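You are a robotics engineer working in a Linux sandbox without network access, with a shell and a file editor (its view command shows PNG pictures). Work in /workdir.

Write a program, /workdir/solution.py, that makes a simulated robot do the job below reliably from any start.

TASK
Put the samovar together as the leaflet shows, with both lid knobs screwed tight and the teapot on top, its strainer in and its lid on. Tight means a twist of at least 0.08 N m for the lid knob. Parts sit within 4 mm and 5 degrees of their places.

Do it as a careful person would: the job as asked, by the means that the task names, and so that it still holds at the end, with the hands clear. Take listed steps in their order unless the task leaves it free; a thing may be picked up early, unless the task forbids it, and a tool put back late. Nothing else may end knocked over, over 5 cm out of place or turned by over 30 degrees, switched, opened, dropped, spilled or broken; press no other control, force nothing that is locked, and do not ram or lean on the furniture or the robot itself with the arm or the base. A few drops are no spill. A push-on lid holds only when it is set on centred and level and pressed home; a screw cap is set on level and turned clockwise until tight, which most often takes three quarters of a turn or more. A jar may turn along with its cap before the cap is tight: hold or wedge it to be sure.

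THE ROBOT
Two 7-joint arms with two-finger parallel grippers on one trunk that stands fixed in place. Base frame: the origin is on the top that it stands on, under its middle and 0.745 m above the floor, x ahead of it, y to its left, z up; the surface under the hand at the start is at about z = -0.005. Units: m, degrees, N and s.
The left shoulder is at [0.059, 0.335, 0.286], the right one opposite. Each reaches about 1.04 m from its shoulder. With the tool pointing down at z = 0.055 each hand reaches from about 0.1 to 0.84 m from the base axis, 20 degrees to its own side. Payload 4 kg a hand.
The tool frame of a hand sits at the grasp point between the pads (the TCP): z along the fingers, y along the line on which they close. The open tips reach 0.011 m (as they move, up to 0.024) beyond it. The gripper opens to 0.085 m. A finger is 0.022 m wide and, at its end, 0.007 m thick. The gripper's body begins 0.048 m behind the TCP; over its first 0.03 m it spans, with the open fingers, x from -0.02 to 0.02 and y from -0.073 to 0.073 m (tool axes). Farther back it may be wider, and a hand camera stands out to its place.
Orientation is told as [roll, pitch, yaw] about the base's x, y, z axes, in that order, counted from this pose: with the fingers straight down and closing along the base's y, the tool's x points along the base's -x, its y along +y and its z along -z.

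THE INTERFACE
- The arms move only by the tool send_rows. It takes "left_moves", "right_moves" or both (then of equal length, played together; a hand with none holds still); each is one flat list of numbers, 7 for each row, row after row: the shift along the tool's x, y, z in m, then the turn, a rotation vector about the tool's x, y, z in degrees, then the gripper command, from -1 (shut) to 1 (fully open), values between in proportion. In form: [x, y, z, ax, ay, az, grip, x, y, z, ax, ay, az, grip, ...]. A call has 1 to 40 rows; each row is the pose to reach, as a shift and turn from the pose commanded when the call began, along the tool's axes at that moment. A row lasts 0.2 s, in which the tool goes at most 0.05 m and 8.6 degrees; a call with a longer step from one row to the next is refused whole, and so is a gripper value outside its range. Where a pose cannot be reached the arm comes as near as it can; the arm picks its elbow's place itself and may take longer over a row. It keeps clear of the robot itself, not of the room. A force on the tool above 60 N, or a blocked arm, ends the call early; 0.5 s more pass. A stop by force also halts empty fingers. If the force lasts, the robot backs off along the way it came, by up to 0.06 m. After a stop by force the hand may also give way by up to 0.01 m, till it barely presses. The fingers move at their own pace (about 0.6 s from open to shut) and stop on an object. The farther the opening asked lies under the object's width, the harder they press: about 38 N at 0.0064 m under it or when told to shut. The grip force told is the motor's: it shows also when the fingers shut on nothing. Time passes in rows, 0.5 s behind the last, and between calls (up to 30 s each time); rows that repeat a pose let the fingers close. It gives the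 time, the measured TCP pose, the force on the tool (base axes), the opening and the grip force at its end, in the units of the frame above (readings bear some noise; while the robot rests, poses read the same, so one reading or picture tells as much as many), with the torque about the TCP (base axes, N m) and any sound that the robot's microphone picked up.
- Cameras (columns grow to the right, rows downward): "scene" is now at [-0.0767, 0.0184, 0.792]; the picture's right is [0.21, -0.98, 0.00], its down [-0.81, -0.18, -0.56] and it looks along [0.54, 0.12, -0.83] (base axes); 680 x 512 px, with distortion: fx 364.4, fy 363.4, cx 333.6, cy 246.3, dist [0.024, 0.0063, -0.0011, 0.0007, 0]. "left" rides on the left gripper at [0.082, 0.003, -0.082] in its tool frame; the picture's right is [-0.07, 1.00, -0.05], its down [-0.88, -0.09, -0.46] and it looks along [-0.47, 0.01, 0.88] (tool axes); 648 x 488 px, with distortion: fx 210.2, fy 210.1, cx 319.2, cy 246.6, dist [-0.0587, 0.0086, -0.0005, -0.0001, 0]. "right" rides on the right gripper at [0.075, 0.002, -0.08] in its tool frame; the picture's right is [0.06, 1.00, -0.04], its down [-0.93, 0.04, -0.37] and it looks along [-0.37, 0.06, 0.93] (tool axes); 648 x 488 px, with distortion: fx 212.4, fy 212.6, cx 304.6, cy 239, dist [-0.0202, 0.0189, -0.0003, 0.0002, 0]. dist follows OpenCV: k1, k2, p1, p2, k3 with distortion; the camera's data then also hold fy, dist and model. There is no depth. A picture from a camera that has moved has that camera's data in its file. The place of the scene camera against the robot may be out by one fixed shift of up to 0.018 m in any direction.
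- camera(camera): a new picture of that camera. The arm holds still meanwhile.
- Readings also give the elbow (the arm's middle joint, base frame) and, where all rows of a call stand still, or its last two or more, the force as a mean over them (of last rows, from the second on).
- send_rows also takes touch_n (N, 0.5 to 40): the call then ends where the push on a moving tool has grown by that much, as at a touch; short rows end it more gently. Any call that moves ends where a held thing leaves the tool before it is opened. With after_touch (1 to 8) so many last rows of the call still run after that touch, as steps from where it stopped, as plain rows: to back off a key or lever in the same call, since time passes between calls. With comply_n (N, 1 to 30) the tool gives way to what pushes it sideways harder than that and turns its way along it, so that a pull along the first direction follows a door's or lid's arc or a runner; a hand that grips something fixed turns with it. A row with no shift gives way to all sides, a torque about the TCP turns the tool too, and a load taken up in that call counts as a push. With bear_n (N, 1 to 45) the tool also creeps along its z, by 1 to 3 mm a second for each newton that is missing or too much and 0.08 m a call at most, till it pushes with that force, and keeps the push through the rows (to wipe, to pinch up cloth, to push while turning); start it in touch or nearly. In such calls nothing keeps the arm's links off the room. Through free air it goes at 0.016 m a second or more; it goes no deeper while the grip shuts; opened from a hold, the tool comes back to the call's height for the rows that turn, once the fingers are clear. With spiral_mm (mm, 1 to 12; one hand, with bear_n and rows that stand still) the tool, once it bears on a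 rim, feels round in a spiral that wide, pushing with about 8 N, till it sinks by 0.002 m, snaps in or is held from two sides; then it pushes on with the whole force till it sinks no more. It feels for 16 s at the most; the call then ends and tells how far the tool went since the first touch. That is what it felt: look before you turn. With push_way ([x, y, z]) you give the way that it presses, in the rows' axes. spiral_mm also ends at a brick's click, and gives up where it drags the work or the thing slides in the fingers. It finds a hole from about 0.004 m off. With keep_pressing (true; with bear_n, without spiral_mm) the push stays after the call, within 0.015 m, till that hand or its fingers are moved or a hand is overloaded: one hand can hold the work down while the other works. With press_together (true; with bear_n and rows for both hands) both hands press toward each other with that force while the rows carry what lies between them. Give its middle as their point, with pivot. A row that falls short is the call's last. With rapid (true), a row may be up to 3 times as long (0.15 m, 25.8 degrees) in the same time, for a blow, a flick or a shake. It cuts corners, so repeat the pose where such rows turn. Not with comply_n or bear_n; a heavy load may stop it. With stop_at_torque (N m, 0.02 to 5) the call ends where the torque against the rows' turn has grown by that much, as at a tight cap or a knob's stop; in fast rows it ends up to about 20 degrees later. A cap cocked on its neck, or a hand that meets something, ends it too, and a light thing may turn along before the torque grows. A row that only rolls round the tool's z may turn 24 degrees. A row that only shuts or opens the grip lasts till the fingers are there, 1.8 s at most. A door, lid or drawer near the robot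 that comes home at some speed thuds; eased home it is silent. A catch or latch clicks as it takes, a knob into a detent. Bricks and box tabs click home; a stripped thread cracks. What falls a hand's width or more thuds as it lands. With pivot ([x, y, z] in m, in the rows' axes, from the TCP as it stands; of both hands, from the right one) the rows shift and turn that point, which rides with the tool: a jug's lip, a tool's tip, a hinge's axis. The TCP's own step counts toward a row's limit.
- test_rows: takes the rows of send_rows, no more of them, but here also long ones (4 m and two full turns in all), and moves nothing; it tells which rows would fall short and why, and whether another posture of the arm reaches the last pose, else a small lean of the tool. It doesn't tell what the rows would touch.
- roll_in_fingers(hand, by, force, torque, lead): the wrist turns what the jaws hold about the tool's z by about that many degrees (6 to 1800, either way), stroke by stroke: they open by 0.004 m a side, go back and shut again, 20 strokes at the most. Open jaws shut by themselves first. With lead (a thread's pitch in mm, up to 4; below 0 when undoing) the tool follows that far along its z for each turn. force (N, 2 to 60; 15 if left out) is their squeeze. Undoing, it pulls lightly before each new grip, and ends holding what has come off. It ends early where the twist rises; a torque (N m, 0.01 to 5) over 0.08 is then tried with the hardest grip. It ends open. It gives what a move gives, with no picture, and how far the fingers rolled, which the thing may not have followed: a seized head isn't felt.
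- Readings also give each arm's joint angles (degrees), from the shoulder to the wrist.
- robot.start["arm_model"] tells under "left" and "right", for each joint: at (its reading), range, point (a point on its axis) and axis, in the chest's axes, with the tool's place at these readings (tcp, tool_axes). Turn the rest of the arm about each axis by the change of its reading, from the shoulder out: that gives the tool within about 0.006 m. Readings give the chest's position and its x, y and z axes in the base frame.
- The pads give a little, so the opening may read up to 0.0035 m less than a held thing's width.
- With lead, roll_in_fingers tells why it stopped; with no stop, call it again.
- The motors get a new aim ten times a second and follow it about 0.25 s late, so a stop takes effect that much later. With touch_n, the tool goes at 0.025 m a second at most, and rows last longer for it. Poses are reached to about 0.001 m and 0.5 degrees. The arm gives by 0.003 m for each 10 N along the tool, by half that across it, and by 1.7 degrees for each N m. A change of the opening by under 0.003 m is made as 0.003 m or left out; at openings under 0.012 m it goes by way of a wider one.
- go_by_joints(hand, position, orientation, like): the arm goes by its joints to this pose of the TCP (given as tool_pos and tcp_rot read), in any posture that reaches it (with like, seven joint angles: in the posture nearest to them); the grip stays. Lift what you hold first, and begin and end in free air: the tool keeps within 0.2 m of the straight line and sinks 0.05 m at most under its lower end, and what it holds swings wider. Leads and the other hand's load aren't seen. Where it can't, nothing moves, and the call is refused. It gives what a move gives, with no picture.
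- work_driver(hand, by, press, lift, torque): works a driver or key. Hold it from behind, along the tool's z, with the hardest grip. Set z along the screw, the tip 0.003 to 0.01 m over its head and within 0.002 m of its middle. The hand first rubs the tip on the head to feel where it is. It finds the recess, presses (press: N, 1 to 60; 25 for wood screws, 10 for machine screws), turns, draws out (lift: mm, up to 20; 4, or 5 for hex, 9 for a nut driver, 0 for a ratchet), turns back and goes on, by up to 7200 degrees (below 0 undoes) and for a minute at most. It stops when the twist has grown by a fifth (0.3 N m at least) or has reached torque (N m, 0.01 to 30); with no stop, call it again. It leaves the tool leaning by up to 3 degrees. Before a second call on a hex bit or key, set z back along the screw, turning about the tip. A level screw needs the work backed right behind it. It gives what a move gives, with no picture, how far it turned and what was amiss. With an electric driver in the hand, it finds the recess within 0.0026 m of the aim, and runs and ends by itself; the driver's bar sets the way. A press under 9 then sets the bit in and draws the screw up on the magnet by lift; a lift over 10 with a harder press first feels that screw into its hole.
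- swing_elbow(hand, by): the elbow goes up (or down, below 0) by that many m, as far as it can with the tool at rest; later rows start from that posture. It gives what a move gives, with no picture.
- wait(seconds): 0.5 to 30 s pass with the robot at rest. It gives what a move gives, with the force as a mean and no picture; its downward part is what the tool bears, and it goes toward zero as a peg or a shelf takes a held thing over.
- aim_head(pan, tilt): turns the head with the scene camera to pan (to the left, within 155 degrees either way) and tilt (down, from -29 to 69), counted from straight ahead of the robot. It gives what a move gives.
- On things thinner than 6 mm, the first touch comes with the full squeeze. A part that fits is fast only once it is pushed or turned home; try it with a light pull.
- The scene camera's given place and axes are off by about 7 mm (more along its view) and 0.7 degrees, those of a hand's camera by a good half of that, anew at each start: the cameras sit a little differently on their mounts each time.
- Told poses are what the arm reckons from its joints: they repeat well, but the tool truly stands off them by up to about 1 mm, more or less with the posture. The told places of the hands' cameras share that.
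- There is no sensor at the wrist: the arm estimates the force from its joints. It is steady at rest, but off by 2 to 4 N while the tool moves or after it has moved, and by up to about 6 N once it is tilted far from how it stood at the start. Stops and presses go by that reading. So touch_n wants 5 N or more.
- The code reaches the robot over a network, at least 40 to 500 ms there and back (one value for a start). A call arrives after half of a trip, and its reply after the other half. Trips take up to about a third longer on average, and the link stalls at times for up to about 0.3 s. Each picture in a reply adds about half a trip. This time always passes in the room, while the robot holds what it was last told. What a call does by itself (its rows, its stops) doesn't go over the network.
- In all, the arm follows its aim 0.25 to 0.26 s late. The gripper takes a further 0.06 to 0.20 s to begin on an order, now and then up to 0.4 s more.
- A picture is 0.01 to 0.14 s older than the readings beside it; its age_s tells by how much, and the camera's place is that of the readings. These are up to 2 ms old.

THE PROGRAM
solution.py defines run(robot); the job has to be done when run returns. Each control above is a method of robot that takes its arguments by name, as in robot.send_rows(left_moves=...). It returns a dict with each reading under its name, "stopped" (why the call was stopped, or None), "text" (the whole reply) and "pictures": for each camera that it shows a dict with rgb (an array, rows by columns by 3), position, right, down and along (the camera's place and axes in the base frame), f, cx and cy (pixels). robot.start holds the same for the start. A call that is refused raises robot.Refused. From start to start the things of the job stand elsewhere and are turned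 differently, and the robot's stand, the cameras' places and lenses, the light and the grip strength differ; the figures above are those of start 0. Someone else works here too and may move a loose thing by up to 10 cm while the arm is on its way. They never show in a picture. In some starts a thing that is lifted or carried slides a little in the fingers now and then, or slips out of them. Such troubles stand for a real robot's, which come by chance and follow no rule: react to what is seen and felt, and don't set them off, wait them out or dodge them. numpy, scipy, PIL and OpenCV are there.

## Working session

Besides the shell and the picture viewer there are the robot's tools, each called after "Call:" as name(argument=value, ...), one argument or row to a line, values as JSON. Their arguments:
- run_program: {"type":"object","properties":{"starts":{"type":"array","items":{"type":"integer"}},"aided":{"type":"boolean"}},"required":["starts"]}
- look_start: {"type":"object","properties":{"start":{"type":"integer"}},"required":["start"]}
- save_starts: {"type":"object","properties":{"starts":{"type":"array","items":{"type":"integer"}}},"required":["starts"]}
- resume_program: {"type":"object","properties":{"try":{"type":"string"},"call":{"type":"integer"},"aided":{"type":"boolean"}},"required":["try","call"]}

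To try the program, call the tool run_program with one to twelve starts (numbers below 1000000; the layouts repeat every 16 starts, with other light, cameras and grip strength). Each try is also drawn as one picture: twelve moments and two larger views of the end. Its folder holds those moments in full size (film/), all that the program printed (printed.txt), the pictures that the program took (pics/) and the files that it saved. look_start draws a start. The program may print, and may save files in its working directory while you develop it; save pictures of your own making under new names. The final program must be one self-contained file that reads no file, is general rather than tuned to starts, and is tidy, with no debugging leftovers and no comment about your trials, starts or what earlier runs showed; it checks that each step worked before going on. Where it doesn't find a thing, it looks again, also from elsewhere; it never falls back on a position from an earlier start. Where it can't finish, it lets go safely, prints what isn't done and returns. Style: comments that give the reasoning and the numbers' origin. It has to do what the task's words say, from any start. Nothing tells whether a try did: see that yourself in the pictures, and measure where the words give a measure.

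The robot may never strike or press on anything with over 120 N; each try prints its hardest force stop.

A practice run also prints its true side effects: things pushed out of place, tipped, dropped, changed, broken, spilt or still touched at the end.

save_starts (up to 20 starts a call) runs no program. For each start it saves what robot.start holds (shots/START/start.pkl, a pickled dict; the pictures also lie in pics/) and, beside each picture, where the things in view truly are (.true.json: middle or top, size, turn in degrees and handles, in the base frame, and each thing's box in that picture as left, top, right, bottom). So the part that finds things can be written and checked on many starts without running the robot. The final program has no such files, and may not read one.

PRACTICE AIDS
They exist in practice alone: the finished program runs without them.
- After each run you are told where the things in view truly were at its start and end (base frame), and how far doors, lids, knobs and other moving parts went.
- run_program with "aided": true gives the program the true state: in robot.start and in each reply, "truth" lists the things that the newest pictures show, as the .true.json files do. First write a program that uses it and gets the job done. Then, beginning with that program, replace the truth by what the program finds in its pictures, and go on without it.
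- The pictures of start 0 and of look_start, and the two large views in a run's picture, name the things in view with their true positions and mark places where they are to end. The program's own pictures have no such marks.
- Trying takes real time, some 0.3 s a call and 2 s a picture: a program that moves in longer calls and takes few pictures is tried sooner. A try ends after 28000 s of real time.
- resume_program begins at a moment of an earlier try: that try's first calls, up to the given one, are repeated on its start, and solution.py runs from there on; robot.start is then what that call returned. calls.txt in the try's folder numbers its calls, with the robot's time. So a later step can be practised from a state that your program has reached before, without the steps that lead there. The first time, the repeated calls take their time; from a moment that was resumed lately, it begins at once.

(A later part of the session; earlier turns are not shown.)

```bash
cd /workdir && cat src/40_views.py src/50_finding.py
```

```text
# --------------------------------------------------------------------------------------
# Pictures, and the gridded board as their yardstick
# --------------------------------------------------------------------------------------

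BOARD_HALF = np.array([0.36, 0.165])
BOARD_THICK = 0.009
GRID = 0.04


def sample(image, pixels):
    """The image at pixel positions of any shape."""
    count = pixels.size // 2
    rows = np.zeros((count // 256 + 1, 256, 2), np.float32)  # OpenCV takes no very long rows
    rows.reshape(-1, 2)[:count] = pixels.reshape(-1, 2)
    values = cv2.remap(image, rows, None, cv2.INTER_LINEAR, borderMode=cv2.BORDER_REPLICATE)
    return values.reshape(-1, *image.shape[2:])[:count].reshape(pixels.shape[:-1] + image.shape[2:])


def peaks(curves):
    """Where each row is highest, between its samples, counted from the row's middle; and how high."""
    rows = np.arange(len(curves))
    best = np.clip(curves.argmax(1), 1, curves.shape[1] - 2)
    before, top, after = (curves[rows, best + k] for k in (-1, 0, 1))
    part = np.clip((after - before) / 2 / np.maximum(2 * top - before - after, 1e-9), -1, 1)
    return best + part - (curves.shape[1] - 1) / 2, top


def grain_of(image, blur):
    """The way across the edges at each pixel, as the cosine and sine of twice its angle; 0 where plain."""
    smooth = functools.partial(cv2.GaussianBlur, ksize=(0, 0), sigmaX=0.7 * blur)
    dx, dy = (cv2.Scharr(smooth(image), -1, *order, scale=blur / 32) for order in ((1, 0), (0, 1)))
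    xx, yy, xy = (smooth(product.mean(2)) for product in (dx * dx, dy * dy, dx * dy))
    return np.dstack([xx - yy, 2 * xy]) / (xx + yy + 0.025 ** 2)[..., None]  # 2.5 % a pixel is above the noise


class View:
    """One picture, freed of distortion, and where it was taken from."""

    def __init__(self, camera, picture, mount, tool=None, opening=None):
        self.camera, self.tool, self.opening = camera, tool, opening
        self.told = shift(*picture["position"])
        self.told[:3, :3] = np.transpose([picture["right"], picture["down"], picture["along"]])
        self.f = picture["f"]
        # The camera's data count from the picture's corner, OpenCV from the first pixel's middle.
        self.lens = np.array([[self.f, 0, picture["cx"] - 0.5], [0, picture.get("fy", self.f), picture["cy"] - 0.5],
                              [0, 0, 1]])
        self.size = picture["rgb"].shape[1::-1]
        source = cv2.initUndistortRectifyMap(self.lens, np.array(picture.get("dist", [0.0] * 5)), None, self.lens,
                                             self.size, cv2.CV_32FC2)[0]
        self.rgb = np.float32(cv2.remap(np.ascontiguousarray(picture["rgb"], np.uint8), source, None, cv2.INTER_CUBIC))
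        self.frame = np.pad(((source >= 2) & (source <= np.subtract(self.size, 3))).all(2)[2:-2, 2:-2], 2)
        # In logarithms, differences depend neither on the exposure nor on the colour cast.
        # The 20 grey levels keep the grain of black things small.
        self.logs = np.log(self.rgb + 20)
        self.blur, self.grain = 1, grain_of(self.logs, 1)
        self.mount(mount)

    def mount(self, correction):
        """Sets how the camera truly sits, and masks its own hand."""
        self.pose = self.told @ correction
        self.eye = self.pose[:3, 3]
        self.matrix = self.lens @ inverse(self.pose)[:3]
        self.free = self.frame.astype(np.uint8)
        if self.tool is not None:
            for solid in placed(self.tool, finger_solids(self.opening) + HAND_SOLIDS[:1]):
                outline = cv2.convexHull(self.project(skin([solid], 1.0)).round().astype(np.int32))
                cv2.fillConvexPoly(self.free, outline, 0)
        self.free = cv2.erode(self.free, np.ones((3, 3), np.uint8))

    def project(self, points):
        scaled = points @ self.matrix[:, :3].T + self.matrix[:, 3]
        return scaled[..., :2] / np.maximum(scaled[..., 2:], 1e-3)

    def rays(self, pixels):
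        """The directions of pixels, in the camera's own axes."""
        return np.concatenate([pixels, np.ones_like(pixels[..., :1])], -1) @ np.linalg.inv(self.lens).T

    def shows(self, pixels):
        return sample(self.free, pixels) > 0

    def board_colour(self, board):
        """The logarithms of the board's colour here: the middle of the bluer half of what is seen on it."""
        pixels = self.project(carry(board, skin([box(*np.outer(BOARD_HALF, (-1, 1)), (0, 0))], 0.008)))
        colours = sample(self.logs, pixels)[self.shows(pixels)]
        blue = colours @ [-1, 0, 1]
        return np.median(colours[blue >= np.median(blue)], 0) if len(colours) > 20 else np.log([100, 125, 150])

    def softened(self, blur):
        """The same view with edges that are felt from `blur` times as far."""
        soft = copy.copy(self)
        if blur > 1:
            soft.blur, soft.grain = blur, grain_of(self.logs, blur)
        return soft

    def pixel_size(self, points):
        return (points - self.eye) @ self.pose[:3, 2] / self.f


def find_board(view):
    """The board's rough pose, as the rectangle of its size that is bluest against its surround; or None."""
    cell, best = 0.005, (0.15, None)  # the board is some 0.4 bluer than the table; things on it halve that
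    ticks = np.arange(-0.9, 0.9, cell)
    plane = np.stack([*np.meshgrid(ticks, ticks), np.zeros((len(ticks), len(ticks)))], -1)
    for yaw in range(0, 180, 2):
        frame = shift(0.45) @ turn(z=yaw)
        pixels = view.project(carry(frame, plane))
        seen = view.shows(pixels).astype(np.float32)
        blue = sample(view.logs[..., 2] - view.logs[..., 0], pixels)
        blue = np.clip(blue - np.median(blue[seen > 0]), 0, 0.6) * seen
        sums = []
        for margin in (0, 0.03):
            size = tuple(int(n) | 1 for n in 2 * (BOARD_HALF + margin) / cell)
            sums.append((cv2.boxFilter(blue, -1, size, normalize=False, borderType=cv2.BORDER_CONSTANT), np.prod(size)))
        (inner, inner_count), (whole, whole_count) = sums
        contrast = inner / inner_count - (whole - inner) / (whole_count - inner_count)
        if contrast.max() > best[0]:
            best = contrast.max(), frame @ shift(*plane.reshape(-1, 3)[contrast.argmax()])
    return best[1]


def board_marks(view, board, lines, reach, outline):
    """Finds pieces of the board's outline or grid, within `reach` of where they are expected.

    `lines` holds their places along the board's x and y. Gives each piece's ray, axis and due place.
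    """
    middles = [(axis, place, along) for axis in (0, 1) for place in lines[axis]
               for along in np.arange(-8, 9) * GRID if abs(along) < BOARD_HALF[1 - axis] - 0.02]
    axes, places, alongs = map(np.array, zip(*middles))
    across, lengthwise = np.eye(3)[axes], np.eye(3)[1 - axes]
    middles = places[:, None] * across + alongs[:, None] * lengthwise
    step = 0.0005
    offsets = np.arange(-round(reach / step), round(reach / step) + 1) * step
    # The thin lines come out dashed from afar, so each piece is averaged along its length.
    pixels = view.project(carry(board, middles[:, None, None] + offsets[:, None] * across[:, None, None]
                                + np.linspace(-0.018, 0.018, 19)[:, None, None] * lengthwise[:, None, None]))
    colours = sample(view.logs, pixels)
    blur = max(view.pixel_size(board[:3, 3]) * 0.7, 0.0007) / step
    seen = view.shows(pixels).all((1, 2)) & (view.pixel_size(carry(board, middles)) > 0)
    blue = (colours - view.board_colour(board)) @ [-1, 0, 1]
    if outline:
        steps = ndimage.gaussian_filter1d(np.clip(blue, -0.3, -0.1).mean(1), 0.004 / step, order=1) * 0.01 / step
        found, strength = peaks(steps * -np.sign(places)[:, None])
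        good = seen & (strength > 0.12)
    else:
        ridge = -ndimage.gaussian_filter1d(colours[..., :2].mean((1, 3)), blur, order=2, truncate=6) * blur ** 2
        found, strength = peaks(ridge)
        plain = colours[:, :, [0, -1]].std((1, 2)).max(1) < 0.07  # no thing lies beside the line
        good = seen & plain & (strength > 0.008) & (blue.mean((1, 2)) > -0.12)
    spots = carry(board, middles + (found * step)[:, None] * across)
    return view.rays(view.project(spots))[good], axes[good], places[good]


def find_pads(views):
    """Where the TCP lies in a hand camera's axes, from the open pads in the mean of its pictures."""
    view = views[0]
    y, tip = view.opening / 2, tip_reach(view.opening)
    # Edges of a pad's dark face and of its light flank: two ends, and the way from dark to light.
    edges = np.array([[(-0.011, y, tip - 0.030), (-0.011, y, tip - 0.007), (-1, 0, 0)],
                      [(-0.006, y, tip), (0.006, y, tip), (0, 0, 1)],
                      [(0.011, y + 0.0011, tip - 0.035), (0.011, y + 0.0011, tip - 0.007), (0, 1, 0)],
                      [(0.011, y + 0.0073, tip - 0.035), (0.011, y + 0.0073, tip - 0.016), (0, -1, 0)],
                      [(0.011, y + 0.0025, tip - 0.0375), (0.011, y + 0.0065, tip - 0.0375), (0, 0, 1)]])
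    edges = np.vstack([edges, edges * [1, -1, 1]])
    points = np.linspace(edges[:, 0], edges[:, 1], 8, axis=1)
    ends = view.project(carry(view.tool, np.stack([edges[:, 0], edges[:, 1], edges[:, 0] + 1e-4 * edges[:, 2]])))
    normals = unit(ends[1] - ends[0])[:, ::-1] * [1, -1]
    normals *= np.sign(((ends[2] - ends[0]) * normals).sum(1, keepdims=True))
    grey = np.mean([other.rgb.mean(2) for other in views], 0, dtype=np.float32)
    offset = np.zeros(3)
    for step, count in ((0.001, 15), (0.00015, 10)):
        blur = max(1.0, step / view.pixel_size(view.tool[:3, 3]))
        slopes = np.dstack([ndimage.gaussian_filter(grey, blur, order=order) for order in ((0, 1), (1, 0))]) * blur
        tries = offset + step * np.array(list(itertools.product(range(-count, count + 1), repeat=3)))
        pixels = view.project(carry(view.tool, tries[:, None, None] + points))
        scores = np.tanh((sample(slopes, pixels) * normals[:, None]).sum(-1) / 15).mean((1, 2))
        offset = tries[scores.argmax()]
    return carry(inverse(view.pose) @ view.tool, offset)


def nudge(six):
    """A small change of pose, from a shift and a turn."""
    return shift(*six[:3]) @ turn(*six[3:])


def calibrate(views, board):
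    """Finds the board's pose and how each camera truly sits, so that all views agree on the grid.

    The outline comes first: it cannot be mistaken for its neighbour, as a grid line can.
    From afar a camera's shift looks much like a turn; its hand's own pads tell the two apart.
    """
    cameras = ("left", "right", "scene")
    own = [[view for view in views if view.camera == hand] for hand in cameras[:2]]
    if min(map(len, own)) < 2:
        raise Trouble("a hand's camera got too few views of the board")
    pads = [(some[0], find_pads(some)) for some in own]
    # The board and its grid are free. How far the arms and mounts may be out is in the robot's description.
    spreads = np.array([0.1, 0.1, 0.1, 10, 0.02, 0.02] + [0.0004] * 6 + ([0.004] * 3 + [0.4] * 3) * 2
                       + [0.012] * 3 + [0.7] * 3)

    def unpack(x):
        x = x * spreads
        return (board @ shift(*x[:3]) @ turn(z=x[3]), shift(*x[4:6]),
                {camera: nudge(six) for camera, six in zip(cameras, x[12:].reshape(-1, 6))},
                dict(zip(cameras, (shift(*x[6:9]), shift(*x[9:12]), shift()))))

    def misses(x, marks):
        pose, grid, mounts, slack = unpack(x)
        out = []
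        for view, outline, (rays, axes, places) in marks:
            eye = inverse(pose if outline else pose @ grid) @ slack[view.camera] @ view.told @ mounts[view.camera]
            ways = rays @ eye[:3, :3].T
            hits = eye[:3, 3] - ways * (eye[2, 3] / ways[:, 2:])
            out.append((hits[np.arange(len(axes)), axes] - places) / (0.004 if outline else 0.0007))
        return np.concatenate(out)

    def residuals(x, marks, limit):
        mounts = unpack(x)[2]
        at_pads = [carry(inverse(view.tool) @ view.told @ mounts[view.camera], tcp) / 0.0001 for view, tcp in pads]
        return np.concatenate([x, *at_pads, limit * np.arctan(misses(x, marks) / limit)])

    edges = [(-half, half) for half in BOARD_HALF]
    lines = [[place for place in (np.arange(-9, 9) + 0.5) * GRID if abs(place) < half - 0.01] for half in BOARD_HALF]
    x, rims, rulings = np.zeros(len(spreads)), [], []
    for outline, reach, limit in ((True, 0.04, 3), (True, 0.015, 1), (False, 0.012, 5), (False, 0.005, 1)):
        pose, grid = unpack(x)[:2]
        if outline:
            rims = [(view, True, board_marks(view, pose, edges, reach, True)) for view in views]
        else:
            rulings = [(view, False, board_marks(view, pose @ grid, lines, reach, False)) for view in views]
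        x = least_squares(residuals, x, args=(rims + rulings, limit), max_nfev=30).x
        pose, _, mounts, _ = unpack(x)
        for view in views:
            view.mount(mounts[view.camera])
    left = np.abs(misses(x, rulings))
    if len(left) < 150 or np.median(left) > 1.5:
        raise Trouble("the pictures do not agree on the board's grid")
    return pose, mounts
# --------------------------------------------------------------------------------------
# Finding things: their edges are laid over the pictures and moved until they fit
# --------------------------------------------------------------------------------------

def outline(view, shape, pose, others=()):
    """The edge points that a view shows of a shape, their pixels, and the way across each edge."""
    points, tangents = shape.edges(carry(inverse(pose), view.eye))
    points, ahead = carry(pose, points), carry(pose, points + 1e-4 * tangents)
    for other in others:
        seen = ~other.hides(points + 0.002 * unit(view.eye - points), view.eye)
        points, ahead = points[seen], ahead[seen]
    pixels = view.project(points)
    return points, pixels, unit(view.project(ahead) - pixels)[:, ::-1] * [1, -1]


def support(view, shape, pixels, across):
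    """How well the picture bears out each edge point, from -1 to 1."""
    x, y = across.T.astype(np.float32)
    grain = sample(view.grain, pixels)
    along = grain[..., 0] * (x * x - y * y) + grain[..., 1] * (2 * x * y)
    if not shape.tone:
        return along
    step = np.subtract(*(sample(view.logs, pixels + side * view.blur * across) for side in (-1.5, 1.5)))
    return (1 + along) / 2 * np.tanh(step @ np.float32(shape.tone) / 0.15)


def agreement(view, shape, pixels, across):
    """The mean support of the edge points that are in view, and their share."""
    seen = view.shows(pixels)
    return (support(view, shape, pixels, across) * seen).sum(-1) / np.maximum(seen.sum(-1), 8), seen.mean(-1)


def likeness(views, shape, pose, others=()):
    """The agreement of a shape's edges with the views that show it."""
    outlines = [(view, *outline(view, shape, pose, others)[1:]) for view in views]
    scores = [agreement(view, shape, pixels, across) for view, pixels, across in outlines if len(pixels)]
    return sum(score * share for score, share in scores) / max(sum(share for _, share in scores), len(views) / 4)


def upper_mean(scores):
    """For each column the mean over the better views; the rest may be hidden. NaN: out of the picture."""
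    wanted = np.maximum(np.ceil(0.6 * np.isfinite(scores).sum(0)), min(3, len(scores))).astype(int)
    sums = np.nancumsum(-np.sort(-scores, axis=0), axis=0)
    return sums[wanted - 1, np.arange(len(wanted))] / wanted


def sweep(views, kind, stances, spots):
    """Tries a kind in each stance on each spot. Gives the poses that fit best, one for each neighbourhood."""
    tiles = np.unique(spots[:, :2] // (0.06 + kind.radius / 2), axis=0, return_inverse=True)[1].ravel()
    scores = np.zeros((len(stances), len(spots)))
    for tile, (index, stance) in itertools.product(np.unique(tiles), enumerate(stances)):
        here = spots[tiles == tile]  # within a tile the same edges are seen
        by_view = np.full((len(views), len(here)), np.nan)
        for view, row in zip(views, by_view):
            if not view.shows(view.project(here + carry(stance, kind.middle))).any():
                continue
            points, _, across = outline(view, kind.core, shift(*here.mean(0)) @ stance)
            some = slice(None, None, len(points) // 70 + 1)
            pixels = view.project((here - here.mean(0))[:, None] + points[some])
            score, share = agreement(view, kind.core, pixels, across[some])
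            row[:] = np.where(share > 0.4, score, np.nan)
        scores[index, tiles == tile] = upper_mean(by_view)
    poses = []
    while len(poses) < 2 + len(stances) // 3 and scores.max(initial=0) > 0.1:
        index, spot = np.unravel_index(scores.argmax(), scores.shape)
        poses.append(shift(*spots[spot]) @ stances[index])
        scores[index, np.linalg.norm(spots - spots[spot], axis=1) < 0.02] = 0
    return poses


def spun(views, kind, pose, others):
    """The pose turned about its axis so that the marks fit best."""
    step = 2.5 if kind is LID else 5  # the studs are thin
    return max((pose @ turn(z=yaw) for yaw in np.arange(0, kind.period, step)),
               key=lambda turned: likeness(views, kind.marks, turned, [*others, Thing(kind, turned)]))


def nearest_edges(view, shape, pixels, across, reach):
    """How many pixels across the picture's nearest clear edge lies, and how far it is trusted (0 to 1)."""
    steps = np.arange(-int(2 * reach) - 5, int(2 * reach) + 6) / 2
    along = across[:, ::-1] * [1, -1]
    lines = pixels[:, None] + steps[:, None] * across[:, None]
    colours = np.mean([sample(view.rgb, lines + side * along[:, None]) for side in (-1, 0, 1)], 0)
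    slopes = 2 * np.linalg.norm(ndimage.gaussian_filter1d(colours, 1.2, axis=1, order=1), axis=2)
    crests = slopes == ndimage.maximum_filter1d(slopes, 3, axis=1)
    apt = np.clip(2 * support(view, shape, lines.swapaxes(0, 1), across).T, 0, 1) * view.shows(lines)
    best = (np.sqrt(slopes) * crests * apt * np.exp(-(steps / reach) ** 2 / 2)).argmax(1)
    found, strength = peaks(slopes * (np.abs(np.arange(len(steps)) - best[:, None]) <= 1))
    trust = np.minimum(strength / 25, 1) * apt[np.arange(len(best)), best]
    return found / 2, trust * view.shows(pixels) * (np.abs(found / 2) < 1.4 * reach)


def fit(views, shape, pose, frame, spreads, others=(), reach=0.005):
    """Moves a pose until the shape's edges lie on the pictures' edges.

    `spreads` tell how far it may be out: along, then about the axes of `frame`.
    """
    def moved(x):
        return frame @ nudge(x * spreads) @ inverse(frame)

    x = np.zeros(6)
    for span in np.geomspace(reach, 0.001, 5):
        slopes, misses, weights, limits = [np.zeros((0, 6))], [[]], [[]], [[]]
        changes = [moved(x + 0.01 * axis) @ inverse(moved(x)) for axis in np.eye(6)]
        for view in views:
            points, pixels, across = outline(view, shape, moved(x) @ pose, others)
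            if len(points) < 6 or not view.shows(pixels).any():
                continue
            size = max(view.pixel_size(points.mean(0)), 0.0002)
            miss, trust = nearest_edges(view, shape, pixels, across, max(span / size, 1.5))
            slopes.append(np.transpose([((view.project(carry(change, points)) - pixels) * across).sum(1) / 0.01
                                        for change in changes]))
            misses.append(miss)
            # The points of one view share their errors (0.3 pixels, 0.3 mm), so they count as 20 at most.
            weights.append(trust * min(1, 20 / (trust.sum() + 1e-6)) / (0.3 ** 2 + (0.0003 / size) ** 2))
            limits.append(np.full(len(miss), max(span / size / 2, 0.8)))
        slopes, misses, weights, limits = map(np.concatenate, (slopes, misses, weights, limits))
        step = np.zeros(6)
        for _ in range(5):
            weighed = slopes.T * weights / (1 + ((misses - slopes @ step) / limits) ** 2)
            step = np.linalg.solve(weighed @ slopes + np.eye(6), weighed @ misses - x)
        x += step
    return moved(x) @ pose
```

```bash
cd /workdir && cat src/60_scene.py src/70_planning.py
```

```text
# How far a pose may be out, along and about x, y and z: of a thing that lies flat, of one that may be
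# propped up, and, in the tool's axes, of one between the pads, which leave it only to slide and to swivel.
FLAT = np.array([0.01, 0.01, 0.001, 0.3, 0.3, 20])
PROPPED = np.array([0.005, 0.005, 0.005, 12, 12, 12])
SEATED = np.array([0.003, 0.003, 0.00005, 0.03, 0.03, 3])
ASKEW = np.array([0.003, 0.003, 0.003, 3, 3, 3])
MATE = np.array([0.001, 0.001, 0.0005, 0.01, 0.01, 0.01])
PINCHED = np.array([0.00025, 0.0002, 0.00025, 0.15, 0.25, 0.4])
SLID = np.array([0.001, 0.0003, 0.001, 0.5, 2, 1])


def still_there(view, thing, others):
    """Whether a close view bears out a thing's pose, to the few mm that a single one can tell."""
    pose = fit([view], thing.kind.shape, thing.pose, shift(*thing.middle), SEATED, others)
    return (distance(pose, thing.pose) < 0.005 + 0.04 * thing.kind.radius
            and likeness([view], thing.kind.shape, pose, others) > 0.3)


class Scene:
    """The board and the things on and round it, as far as they are known."""

    def __init__(self, board, views, fixtures):
        self.board, self.fixtures = board, fixtures
        self.tints = {camera: np.median([view.board_colour(board) for view in views if view.camera == camera], 0)
                      for camera in {view.camera for view in views}}
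        # Large things come first, so that no piece of them is taken for a small one.
        self.things = [Thing(kind) for kind in
                       (BODY, LEAFLET, LID, TEAPOT, CROWN, BLOCK, TEAPOT_LID, STRAINER, TAP, KNOB, KNOB)]
        (self.body, self.leaflet, self.lid, self.teapot, self.crown, _, self.teapot_lid, self.strainer, self.tap,
         *self.knobs) = self.things

    def others(self, *without):
        """The things that may hide something."""
        return [thing for thing in self.things if thing.pose is not None and thing not in (self.leaflet, *without)]

    def floor(self):
        return placed(self.board, [box(*np.outer(BOARD_HALF, (-1, 1)), (-0.1, 0)),
                                   box((-2, 2), (-2, 2), (-0.2, -BOARD_THICK))])

    def obstacles(self, *without):
        """All that stands on the table. What lies outside the searched area counts as full up to 0.25 m."""
        known = self.leaflet.pose is not None
        solids = self.fixtures + placed(self.board, [box((-2, 2), (0.45 if known else 0.22, 2), (0, 0.25)),
                                                     box((-2, -0.7), (-2, 2), (0, 0.25))])
        for thing in self.others(*without) + [self.leaflet] * known:
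            solids = solids + placed(thing.pose, thing.kind.solids)
        return solids

    def spots(self, middle, half, step):
        """A grid of places where a thing may lie: on the board, the table and the samovar's lid."""
        ticks = [np.arange(-h, h + step / 2, step) + at for h, at in zip(half, carry(inverse(self.board), middle))]
        grid = np.stack(np.meshgrid(*ticks, [0.0]), -1).reshape(-1, 3)
        grid[(np.abs(grid[:, :2]) > BOARD_HALF).any(1), 2] = -BOARD_THICK
        spots = carry(self.board, grid)
        if self.lid.pose is not None:
            raised = spots * [1, 1, 0] + (self.lid.pose[2, 3] + 0.011) * UP
            spots = np.vstack([spots, raised[np.linalg.norm(raised - self.lid.middle, axis=1) < 0.085]])
        return spots

    def coloured(self, views, kind, places):
        """At which places most views show the kind's colour. All but pale metal stands out from its surround."""
        shares = []
        for view in views:
            colours = (view.logs - self.tints[view.camera]) @ np.float32([[1 / 3, 1, 0], [1 / 3, -1, 1], [1 / 3, 0, -1]])
            mask = cv2.inRange(colours, *np.transpose(kind.colour)) / np.float32(255)
            width = round(5 * kind.radius * view.f / view.eye[2])
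            share = cv2.GaussianBlur(mask, (0, 0), 2) - (kind.colour != PALE) * cv2.blur(mask, (width, width))
            pixels = view.project(places)
            shares.append(np.where(view.shows(pixels), sample(share, pixels), np.nan))
        return upper_mean(np.array(shares)) > 0.3

    def best_of(self, thing, views, poses, least):
        """Fits each of the poses, and gives the thing the best one if its likeness is above `least`."""
        kind, others = thing.kind, self.others(thing)

        def fitted(shape, pose, spreads, reach=0.005):
            pose = fit(views, shape, pose, shift(*carry(pose, kind.middle)), spreads, others, reach)
            return likeness(views, shape, pose, others), pose

        score, pose = max((fitted(kind.core, pose, FLAT) for pose in poses), key=lambda f: f[0], default=(0, None))
        if pose is None:
            return False
        spreads = FLAT
        inside = BOARD_HALF - np.abs(carry(inverse(self.board) @ pose, kind.middle)[:2])
        if kind.grips and abs(inside.min()) < kind.radius:  # it may lie propped on the board's edge
            propped = fitted(kind.core, fitted(kind.core, pose, PROPPED, 0.008)[1], PROPPED)
            if propped[0] > score + 0.015 and angle_between(propped[1][:3, 2], pose[:3, 2]) > 3:
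                (score, pose), spreads = propped, PROPPED
        if score < least:
            return False
        thing.pose = fitted(kind.shape, spun(views, kind, pose, others), spreads)[1] if kind.marks else pose
        return True

    def search(self, thing, views, middle=None, half=(0.58, 0.33), shunned=(), least=0.35):
        """Looks for a thing in wide views, in the usual attitude first. Tells whether it was found."""
        kind, thing.pose, thing.views = thing.kind, None, []
        if kind is LEAFLET:  # it stands behind the board and faces it
            spots = self.spots(carry(self.board, [0, 0.26, 0]), (0.5, 0.09), 0.007)
            stances = [moved_to(self.board, 0) @ turn(z=yaw) for yaw in np.arange(-25, 26, 2.5)]
            poses = sweep(views, kind, stances, spots)[:3]  # they may be out by a panel
            return self.best_of(thing, views, [pose @ shift(x) for pose in poses for x in (0, -0.082, 0.082)], 0.38)
        spots = self.spots(self.board[:3, 3] if middle is None else middle, half, 0.004)
        taken = Solids(self.fixtures + [cylinder(0.01, -1, 1, *place[:2]) for place in shunned]
                       + [solid for other in self.others() for solid in placed(other.pose, other.kind.solids)])
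        poses = []
        for rest in kind.rests:
            middle = carry(rest, kind.middle)
            free = spots[self.coloured(views, kind, spots + middle)]
            poses += sweep(views, kind, kind.stances(rest), free[taken.gaps(free + middle).min(0) > 0.005])
            if kind is not KNOB and self.best_of(thing, views, poses, 0.5):
                return True
        return self.best_of(thing, views, poses, least)

    def take_stock(self, views):
        """Looks for all things that are missing. The body's tap tells the board's front from its back."""
        for thing in self.things:
            if thing.pose is None and self.search(thing, views) and thing is self.body:
                self.board = self.board @ turn(z=180 * (thing.pose[:3, 1] @ self.board[:3, 1] < 0))

    def pin_down(self, thing, views):
        """Finds a thing's exact pose in close views, trying every attitude. Tells whether it is there."""
        soft = [view.softened(0.0012 / view.pixel_size(thing.middle)) for view in views]
        spots = self.spots(thing.middle, (0.03, 0.03), 0.0025)
        poses = [pose for rest in thing.kind.rests for pose in sweep(soft, thing.kind, thing.kind.stances(rest), spots)]
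        return self.best_of(thing, views, poses, 0.4)

    def pin_askew(self, thing, views):
        """The same for a thing that may hang on a rim, up to 2 cm and 25 degrees from where it is expected."""
        kind, others = thing.kind, self.others(thing)

        def fitted(pose):
            for reach in (0.008, 0.003):
                pose = fit(views, kind.shape, pose, shift(*carry(pose, kind.middle)), ASKEW, others, reach)
            return likeness(views, kind.shape, pose, others), pose

        found = [fitted(thing.pose)]
        if found[0][0] < 0.47:
            soft = [view.softened(0.0015 / view.pixel_size(thing.middle)) for view in views]
            stances = [turn(*way) @ moved_to(thing.pose, 0) @ shift(*-kind.middle)
                       for way in (np.zeros(3), *circle(12, 0, 6), *circle(24, 0, 12))]
            spots = thing.middle + 0.003 * np.array(list(itertools.product(range(-7, 8), repeat=3)))
            found += map(fitted, sweep(soft, kind, stances, spots))
        score, pose = max(found, key=lambda one: one[0])
        if score > 0.4:
            thing.pose = pose
        return score > 0.4
# --------------------------------------------------------------------------------------
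# Planning: which arm, which grasp, and from where to look
# --------------------------------------------------------------------------------------

BACK = 0.06  # a grasp begins and ends this far back along the fingers
GAPE, LOOSE = 0.02, 0.012  # the fingers open this much wider than a thing to take it, and to let it go
LIFT = 0.045  # a thing is first lifted this far, which takes it out of any seat
STEEP = 62  # leaning further from the vertical, the hand would meet the table

Plan = collections.namedtuple("Plan", "worth arm grasp goal")


def lean_of(tool):
    return np.degrees(np.arccos(np.clip(-tool[..., 2, 2], -1, 1)))


def comfort(arm, tools):
    """Up to 20 points for each pose that the arm works at easily, with the fingers down and the pads level."""
    points = np.full(len(tools), -math.inf)
    apt = (lean_of(tools) < STEEP) & (np.abs(tools[:, 2, 1]) < 0.4)
    tools = tools[apt]
    ease = np.min([arm.ease(poses) for poses in (tools, tools @ shift(z=-BACK), shift(z=LIFT) @ tools)], 0)
    # With its last joint far round, the arm swings its elbow out.
    points[apt] = (np.where(ease > 1, np.minimum(ease, 20), -math.inf) - 0.4 * lean_of(tools)
                   - 30 * np.abs(tools[:, 2, 1]) - (arm.posture(tools)[:, 6] / 40) ** 2)
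    return points


def room(arm, tool, width, wider, around, touched):
    """Up to 40 points for room round the hand. It may come closer to `touched`: the thing and the floor."""
    points = hand_points(round(width + wider, 3))
    # The tips advance as they shut; for the last 2 mm of that they may graze the floor.
    shutting = shift(z=max(tip_reach(width) - tip_reach(width + wider) - 0.002, 0))
    gap, near = 1, touched.gap(carry(tool @ shutting, points))
    for up, back in ((0, 0), (0, 0.02), (0, BACK), (0.05, BACK), (0.1, BACK)):  # the way out
        gap = min(gap, arm.gap(shift(z=up) @ tool @ shift(z=-back), points, around))
        if gap < 0.0015 or near < 0.001:
            return -math.inf
    return 30 * math.sqrt(min(gap / 0.02, 1)) + 10 * min(near / 0.004, 1)


def best_plan(scene, arms, thing, start, goals, grasps):
    """The best way to take a thing from a pose to one of the goals without letting go; or None.

    `arms` and `goals` pair each choice with points of its own.
    """
    kind, around = thing.kind, {arm: Solids(scene.obstacles(thing) + arm.neighbour) for arm, _ in arms}
    rooms = {}  # many grasps of a round thing put the tool in the same pose

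    def room_at(arm, pose, grasp, wider):
        tool = pose @ grasp.pose
        key = arm, grasp.width + wider, (tool.round(4) + 0).tobytes()
        if key not in rooms:
            touched = Solids(scene.floor() + placed(pose, kind.solids))
            rooms[key] = room(arm, tool, grasp.width, wider, around[arm], touched)
        return rooms[key]

    yaws = range(0, 360, kind.period or 15)
    ends = np.reshape([goal @ turn(z=yaw) for goal, _ in goals for yaw in yaws], (-1, 4, 4))
    bonuses = np.repeat([bonus for _, bonus in goals], len(yaws))
    tools, options = start @ np.reshape([grasp.pose for grasp in grasps], (-1, 4, 4)), []
    for arm, favour in arms:
        for grasp, tool, worth in zip(grasps, tools, comfort(arm, tools)):
            if worth > -math.inf:
                worth -= 40 * sum(tried is arm and distance(tool, earlier) < 0.025 and angle_apart(tool, earlier) < 35
                                  for tried, earlier in thing.tries)
                options.append((arm, grasp, worth + favour - grasp.cost + bonuses + comfort(arm, ends @ grasp.pose)))
    # Room is slow to reckon, so it is left out for all that could not win with its full 40 points at each end.
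    best = Plan(-math.inf, None, None, None)
    for arm, grasp, worths in sorted(options, key=lambda option: -option[2].max(initial=-math.inf)):
        if (worths + 80 > best.worth).any():
            worths += room_at(arm, start, grasp, GAPE)
            for k in itertools.takewhile(lambda k: worths[k] + 40 > best.worth, np.argsort(-worths)):
                worth = worths[k] + room_at(arm, ends[k], grasp, LOOSE)
                if worth > best.worth:
                    best = Plan(worth, arm, grasp, ends[k])
    return best if best.arm else None


def rough_grips(thing):
    """Ways to pinch a thing by whatever stands out of it on two sides, to draw it from a tight corner."""
    grasps = []
    for yaw in range(0, 360, 15):
        points = carry(turn(z=-yaw) @ thing.pose, thing.kind.shape.corners[:, :3])
        low, high = (points[side * points[:, 1] > (side * points[:, 1]).max() - 0.0005].mean(0) for side in (-1, 1))
        if high[1] - low[1] < OPEN - GAPE and angle_between(high - low, (0, 1, 0)) < 25:  # the pads' friction holds
            frame = inverse(thing.pose) @ turn(z=yaw) @ shift(*(low + high) / 2)
            grasps += [grasp._replace(pose=frame @ grasp.pose)
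                       for grasp in grip(0, round(high[1] - low[1], 3), (0,), range(-60, 61, 10), cost=40)]
    return grasps


def free_places(scene, arms, thing):
    """A few roomy places on the board to set a thing down: the best for each arm, and for both."""
    spots = scene.spots(scene.board[:3, 3], BOARD_HALF - thing.kind.radius - 0.02, 0.03)
    spots = spots[spots[:, 2] < scene.board[2, 3] + 0.001]
    solids = Solids(scene.obstacles(thing))
    gaps = np.min([solids.gaps(spots + z * UP).min(0) for z in (0.01, 0.13)], 0)
    eases = np.array([[min(arm.ease(shift(*spot + 0.06 * UP) @ turn(z=heading(arm.shoulder - spot)) @ FINGERS_DOWN), 25)
                       for spot in spots] for arm in arms])
    worth = 250 * np.minimum(gaps, 0.13) - 15 * np.linalg.norm(spots - thing.middle, axis=1)
    worth[gaps < thing.kind.radius + 0.015] = -math.inf
    chosen = set()
    for ease in (*eases, eases.min(0)):
        first = np.argmax(worth + ease)
        chosen |= {first, np.argmax(worth + ease - 100 * (np.linalg.norm(spots - spots[first], axis=1) < 0.08))}
    return [shift(*spots[k]) for k in sorted(chosen) if worth[k] > -math.inf]


def vantages(scene, arm, target, back, count, others):
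    """Tool poses from which the hand's camera sees a point from different sides, `back` or more away."""
    solids, options = Solids(scene.obstacles() + scene.floor() + arm.neighbour), []
    leans = [shift()] + [turn(*way) for lean in (18, 38) for way in circle(lean, 0, 6)]
    for further, lean, yaw in itertools.product((0, 0.05, 0.13), leans, range(0, 360, 30)):
        tool = shift(*target) @ lean @ turn(z=yaw) @ FINGERS_DOWN @ shift(z=-back - further)
        if arm.ease(tool) > 3:
            options.append((tool, carry(tool, EYE), arm.posture(tool), 0.7 * lean_of(tool) + 250 * further))

    def usable(option):
        tool, eye = option[:2]
        return (all(arm.gap(shift(z=up) @ tool, hand_points(OPEN), solids) > 0.012 for up in (0, 0.08, 0.2))
                and not any(other.hides([target], eye)[0] for other in others))

    def price(option):
        _, eye, posture, cost = option
        apart = min([50] + [angle_between(eye - target, earlier[1] - target) for earlier in chosen])
        last = chosen[-1][2] if chosen else arm.posture(arm.aim)
        return cost - apart + 0.04 * np.abs(posture - last).max() + (posture[6] / 65) ** 4

    chosen = []
    for _ in range(count):
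        chosen += itertools.islice(filter(usable, sorted(options, key=price)), 1)
    return [option[0] for option in chosen]
```

```bash
cd /workdir && sed -n 1,300p src/80_job.py
```

```text
# --------------------------------------------------------------------------------------
# The job
# --------------------------------------------------------------------------------------

# base: what a part sits on. place: where its foot belongs in that one's frame. depth: how far it goes in or over.
# mate: the small feature that takes it, if there is one.
Seat = collections.namedtuple("Seat", "base place depth mate", defaults=[None])

ON_SEAT = 0.008  # no part can lie still this near to its place without being on its seat
SLIDE = 0.008  # a held thing may have slid down this far without being seen to
PITCH = 0.001  # of the studs' thread
THREAD = 0.003  # a knob slips 8 mm over its stud, and is tight after this much more
STROKE = 110  # the last joint goes this far either way in a free stroke


def seats_of(scene):
    """The leaflet's steps, in its order."""
    return {scene.tap: Seat(scene.body, (0, -0.1213, 0.073), 0.02, SOCKET),
            scene.lid: Seat(scene.body, (0, 0, 0.153), 0.007),
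            **{knob: Seat(scene.lid, (x, 0, 0.01), 0.012, stud) for knob, (x, stud) in zip(scene.knobs, STUDS)},
            scene.crown: Seat(scene.lid, (0, 0, 0.01), 0.026),
            scene.teapot: Seat(scene.crown, (0, 0, 0.034), 0.016),
            scene.strainer: Seat(scene.teapot, (0, 0, 0.042), 0.03),
            scene.teapot_lid: Seat(scene.strainer, (0, 0, 0.0315), 0.007)}


class Job:
    """Puts the samovar together."""

    def __init__(self, robot):
        self.robot = robot
        self.arms = [Arm(robot, "left"), Arm(robot, "right")]
        self.mounts = dict.fromkeys(("left", "right", "scene"), shift())
        self.scene = None
        self.seats = {}  # by part, in the leaflet's order
        self.built = []  # the parts that are on the samovar
        self.tight = set()  # the knobs that have been felt to come tight
        self.goes = collections.Counter()  # how often each part has been set on
        self.busy = None  # the arm that is not parked
        self.studied = None  # the arm and the mate for which the samovar was last measured
        # Wide views come from these sides in turn: the camera's lean, its bearing and its roll.
        self.sides = collections.deque([(18, 180, 0), (22, 90, -80), (12, 180, 140), (22, -90, 80), (18, 0, 0)])

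    # ---- Moving and looking ----

    def obstacles(self, arm):
        if self.scene is None:  # nothing on the table is higher than the leaflet
            return Solids(arm.neighbour + self.fixtures() + [box((-2, 2), (-2, 2), (-0.1, 0.28))])
        return Solids(arm.neighbour + self.scene.floor() + self.scene.obstacles(arm.held))

    def fixtures(self):
        """The robot's own arm bases, and the head's post with its foot."""
        solids = [box((-0.15, 0.02), (-0.06, 0.06), (-0.1, 1)), box((-0.15, 0.09), (-0.06, 0.06), (-0.1, 0.14))]
        for x, y, z in (arm.shoulder for arm in self.arms):
            solids += [cylinder(0.048, -0.1, z, x, y), cylinder(0.085, z - 0.09, z + 0.06, x, y),
                       box((x - 0.057, x + 0.057), (y - 0.057, y + 0.057), (-0.1, 0.004))]
        return solids

    def travel(self, arm, goal, opening=None):
        """Moves one arm through free air; the other waits at its side."""
        if self.busy not in (None, arm):
            self.park(self.busy)
        self.busy = arm
        arm.neighbour, = (other.solids() for other in self.arms if other is not arm)
        solids = self.obstacles(arm)
        if abs(wrap(arm.joints[0] * arm.signs[0] - arm.posture(arm.aim)[0])) > 60:
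            # While the upper arm is near upright, the first and third joints can wind up against each other.
            q = np.clip(arm.posture(shift(z=max(0.42 - arm.aim[2, 3], 0)) @ arm.aim), JOINTS_LOW, JOINTS_HIGH)
            arm.travel(arm.pose_at(q), solids)
            arm.command("go_by_joints", position=arm.reply[arm.name + "_tool_pos"],
                        orientation=arm.reply[arm.name + "_tcp_rot"], like=(q * arm.signs).tolist())
        arm.travel(goal, solids, opening)

    def park(self, arm):
        side = np.sign(arm.shoulder[1])
        self.travel(arm, shift(0.36, 0.64 * side, 0.4) @ turn(z=180 + 45 * side) @ FINGERS_DOWN, OPEN)
        self.busy = None
        for one, other in itertools.permutations(self.arms):
            one.neighbour = other.solids()

    def handiest(self, place):
        """The arm that has a place nearest to the middle of its reach; in doubt the one at work."""
        return min(self.arms, key=lambda arm: abs(math.dist(place, arm.shoulder) - 0.55) - 0.15 * (arm is self.busy))

    def look(self, arm=None):
        camera = arm.name if arm else "scene"
        picture = self.robot.camera(camera=camera)["pictures"][camera]
        return View(camera, picture, self.mounts[camera], *((arm.pose, arm.opening) if arm else ()))

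    def overlook(self, arm, targets):
        """Wide views from 0.44 m, each from another side and with the camera rolled another way."""
        views = []
        for target, (lean, bearing, roll) in zip(targets, self.sides):
            out = (target - arm.shoulder) * [1, 1, 0]
            way = (turn(z=heading(out) + bearing) @ turn(y=lean))[:3, 2]
            # The part of the picture that the fingers leave free lies about 16 degrees off the tool's axis.
            tool = swing(UP, way) @ turn(z=heading(out) + 180 + roll) @ FINGERS_DOWN @ turn(y=16)
            for pull in np.arange(0, 0.4, 0.03) * np.sign(np.linalg.norm(out) - 0.42):  # toward the mid reach
                tool[:3, 3] = target - pull * unit(out) + 0.44 * way - tool[:3, :3] @ EYE
                tool[2, 3] = max(tool[2, 3], 0.325)
                if arm.ease(tool) > 3 and arm.gap(tool, hand_points(OPEN), self.obstacles(arm)) > 0.01:
                    if attempt(self.travel, arm, tool, OPEN):  # the other views can do without this one
                        views.append(self.look(arm))
                    break
        return views

    def survey(self, board):
        """Views of the whole board from the head and from both hands."""
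        views = []
        for arm in self.arms:
            views += self.overlook(arm, carry(board, np.outer([-0.25, -0.08, 0, 0.08, 0.25], [1, 0, 0])))
        self.park(self.arms[-1])
        return views + [self.look()]

    def get_bearings(self):
        """Finds the board, sets the cameras right by it, and finds the things."""
        for arm in self.arms:
            self.park(arm)
        for pan in (None, 0, 30, -30):
            if pan is not None:
                self.robot.aim_head(pan=pan, tilt=55)
            board = find_board(self.look())
            if board is None:
                continue
            views = self.survey(board)
            try:
                board, self.mounts = calibrate(views, board)
            except Trouble as trouble:
                print(f"Looking again: {trouble}.")
                continue
            scene = Scene(board, views, self.fixtures())
            scene.take_stock(views)
            if scene.body.pose is not None:
                break
        else:
            raise Trouble("the board with the samovar's body was not found")
        self.scene, self.seats = scene, seats_of(scene)

    def seek(self, thing):
        """Looks for a missing thing from new sides: round where it was last, then everywhere.

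        A place where it has been missed twice holds something that only looks like it.
        """
        scene, shunned = self.scene, thing.misses[:-1]
        self.sides.rotate(2)
        if thing.misses:
            last = thing.misses[-1] * [1, 1, 0]
            views = self.overlook(self.handiest(last), [last] * 4) + [self.look()]
            if scene.search(thing, views, last, (0.2, 0.2), shunned):
                return
        if not scene.search(thing, self.survey(scene.board), None, (0.68, 0.45), shunned, 0.25):
            raise Trouble(f"the {thing.kind.name} was not found")

    def close_views(self, arm, target, back, count, *without):
        views = []
        for tool in vantages(self.scene, arm, target, back, count + 2, self.scene.others(*without)):
            if len(views) < count and attempt(self.travel, arm, tool, OPEN):
                views.append(self.look(arm))
        return views

    def study(self, arm, thing):
        """Measures a loose thing from close by, with the arm that is to take it: each arm errs in its own way."""
        views = self.close_views(arm, thing.middle, 0.06 + 0.6 * thing.kind.radius, 2, thing)
        if not (views and (self.scene.pin_down(thing, views) or self.scene.pin_askew(thing, views))):
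            raise thing.lost()
        thing.views = views
        if thing.kind is KNOB and np.linalg.norm(self.offset(thing)) < ON_SEAT:  # lifted, it might take the lid along
            self.count_on(thing)

    def study_seat(self, arm, part):
        """Measures the samovar from round the place where a part is to go."""
        scene, seat = self.scene, self.seats[part]
        target = self.due(part)[:3, 3] + UP * seat.depth
        back = 0.12 if seat.base is scene.body else 0.05 if seat.mate else 0.07
        views = self.close_views(arm, target + 0.002 * UP, back, 3 if seat.mate else 2, part)
        self.refit(views)
        if seat.mate:
            seat.base.pose = fit(views, seat.mate, seat.base.pose, shift(*target), MATE, scene.others(), 0.002)
        self.studied = arm, seat.mate

    def inspect(self, arm, part):
        """Measures a part that has been set on. One that hangs askew or stands beside its seat is loose again.

        A free fit always does a little better than a level one, by up to 0.04; it has to do better than that
        to be believed. A knob is too round to show a tilt at all, and its stud keeps it upright.
        """
        scene, kind = self.scene, part.kind
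        back = 0.12 if self.seats[part].base is scene.body else 0.07
        views = self.close_views(arm, carry(self.due(part), 2 * kind.middle), back, 2, part)
        self.refit(views, part)
        if not (scene.pin_askew(part, views) or part in self.tight):
            raise part.lost()
        part.views, self.studied = views, (arm, None)
        free = part.pose
        raised = kind is not KNOB and max(self.offset(part)[2] / 0.003, tilt_of(free) / 4) > self.leeway(part)
        if raised:
            score = functools.partial(likeness, views, kind.shape, others=scene.others(part))
            raised = not self.level(part, views) or score(free) > score(part.pose) + 0.05
        else:
            self.level(part, views)
        if part not in self.tight and (raised or np.linalg.norm(self.offset(part)) > ON_SEAT):
            part.pose = free
            self.built.remove(part)
            raise Trouble(f"the {kind.name} hangs askew")
        self.turn_lid_by_knobs()

    def refit(self, views, *without):
        """Fits the samovar again, from the bottom up."""
        if not views:
            raise Trouble("the hand gets no view of the samovar")
        body = self.scene.body
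        if not self.level(body, views):
            raise body.lost()
        for part in self.built:
            if part not in without:
                self.level(part, views)
        self.turn_lid_by_knobs()

    def level(self, thing, views):
        """Fits a thing that is known to sit level on its seat; what it bears moves along. Tells whether it shows."""
        shape, others = thing.kind.shape, self.scene.others(thing)
        height = (self.due(thing) if thing in self.seats else self.scene.board)[2, 3]
        pose = moved_to(levelled(thing.pose), (*thing.middle[:2], height))
        for reach in (0.008, 0.003) if thing.kind is BODY else (0.004,):
            pose = fit(views, shape, pose, shift(*thing.middle), SEATED, others, reach)
        if likeness(views, shape, pose, others) < 0.4:
            return False
        riders = [thing]
        for part in self.built:
            if self.seats[part].base in riders:
                riders.append(part)
                part.pose = shift(*(pose[:3, 3] - thing.middle)[:2]) @ part.pose
        thing.pose = pose
        return True

    def turn_lid_by_knobs(self):
        """Once a knob is on, it shows the lid's turn better than the studs do."""
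        lid = self.scene.lid
        ways = [(knob.middle - lid.middle) * self.seats[knob].place[0] for knob in self.tight if knob.views]
        if ways:
            lid.pose = lid.pose @ turn(z=wrap(heading(sum(ways)) - heading(lid.pose[:, 0])))

    # ---- Planning ----

    def due(self, part):
        """Where a part belongs: level on its base, and turned as the body is or so that it looks the same."""
        base, place = self.seats[part][:2]
        yaw = heading(self.scene.body.pose[:, 0])
        if part in self.built:
            own = heading(part.pose[:, 0])
            yaw = own + wrap(yaw - own, part.kind.period) if part.kind.period else own
        return shift(*carry(levelled(base.pose), place)) @ turn(z=yaw)

    def offset(self, part):
        """From where a part's middle belongs to where it is."""
        return part.middle - carry(self.due(part), part.kind.middle)

    def count_on(self, part):
        """Counts a part as being on the samovar."""
        self.built = [other for other in self.seats if other is part or other in self.built]

    def leeway(self, part):
        """A part that measures a little off each time it is set on is rather measured amiss than set amiss."""
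        return 1 + 0.4 * max(self.goes[part] - 1, 0)

    def sits(self, part):
        """Whether a part has been seen in its place, well within the task's 4 mm and 5 degrees."""
        if part not in self.built or self.scene.body.pose is None:
            return False
        if any(self.seats[other].base is part and other.kind is not KNOB for other in self.built):
            return True  # it was, before the next part went on top
        if not part.views or part.kind is KNOB:
            return bool(part.views) and part in self.tight
        off = inverse(self.due(part)) @ part.pose
        return max(math.hypot(*off[:2, 3]) / 0.0033, abs(heading(off[:, 0])) / 2.7) < self.leeway(part)

    def next_move(self, part):
        """Plans a part's next move, and tells whether it ends on the samovar.

        A part that cannot go straight to its seat is first stood on the board; one that is upside down
        is laid on its side before that. The hand leans 45 degrees one way to take it and the other to leave it.
        """
        scene, kind = self.scene, part.kind
        arms = [(arm, 8 * (arm is self.busy)) for arm in self.arms]
        goals, grasps = [(self.due(part), 0)], kind.grips
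        plan = best_plan(scene, arms, part, part.pose, goals, grasps)
        if plan:
            return plan, True
        places, known = free_places(scene, self.arms, part), []
        for rest in kind.rests:
            stops = [place @ turn(z=yaw) @ rest for place in places
                     for yaw in range(0, 360 if 5 < tilt_of(rest) < 175 else kind.period or 1, 45)]
            onward = [best_plan(scene, arms, part, stop, goals, grasps) for stop in stops]
            stops = [(stop, plan.worth - 150) for stop, plan in zip(stops, onward) if plan]  # no move is worth more
            plan = best_plan(scene, arms, part, part.pose, stops, kind.all_grips)
            if plan:
                return plan, False
            known += sorted(stops, key=lambda stop: -stop[1])[:24 if kind.period else 6]
            goals, grasps = known, kind.all_grips
        return best_plan(scene, arms, part, part.pose, known, rough_grips(part)), False
```

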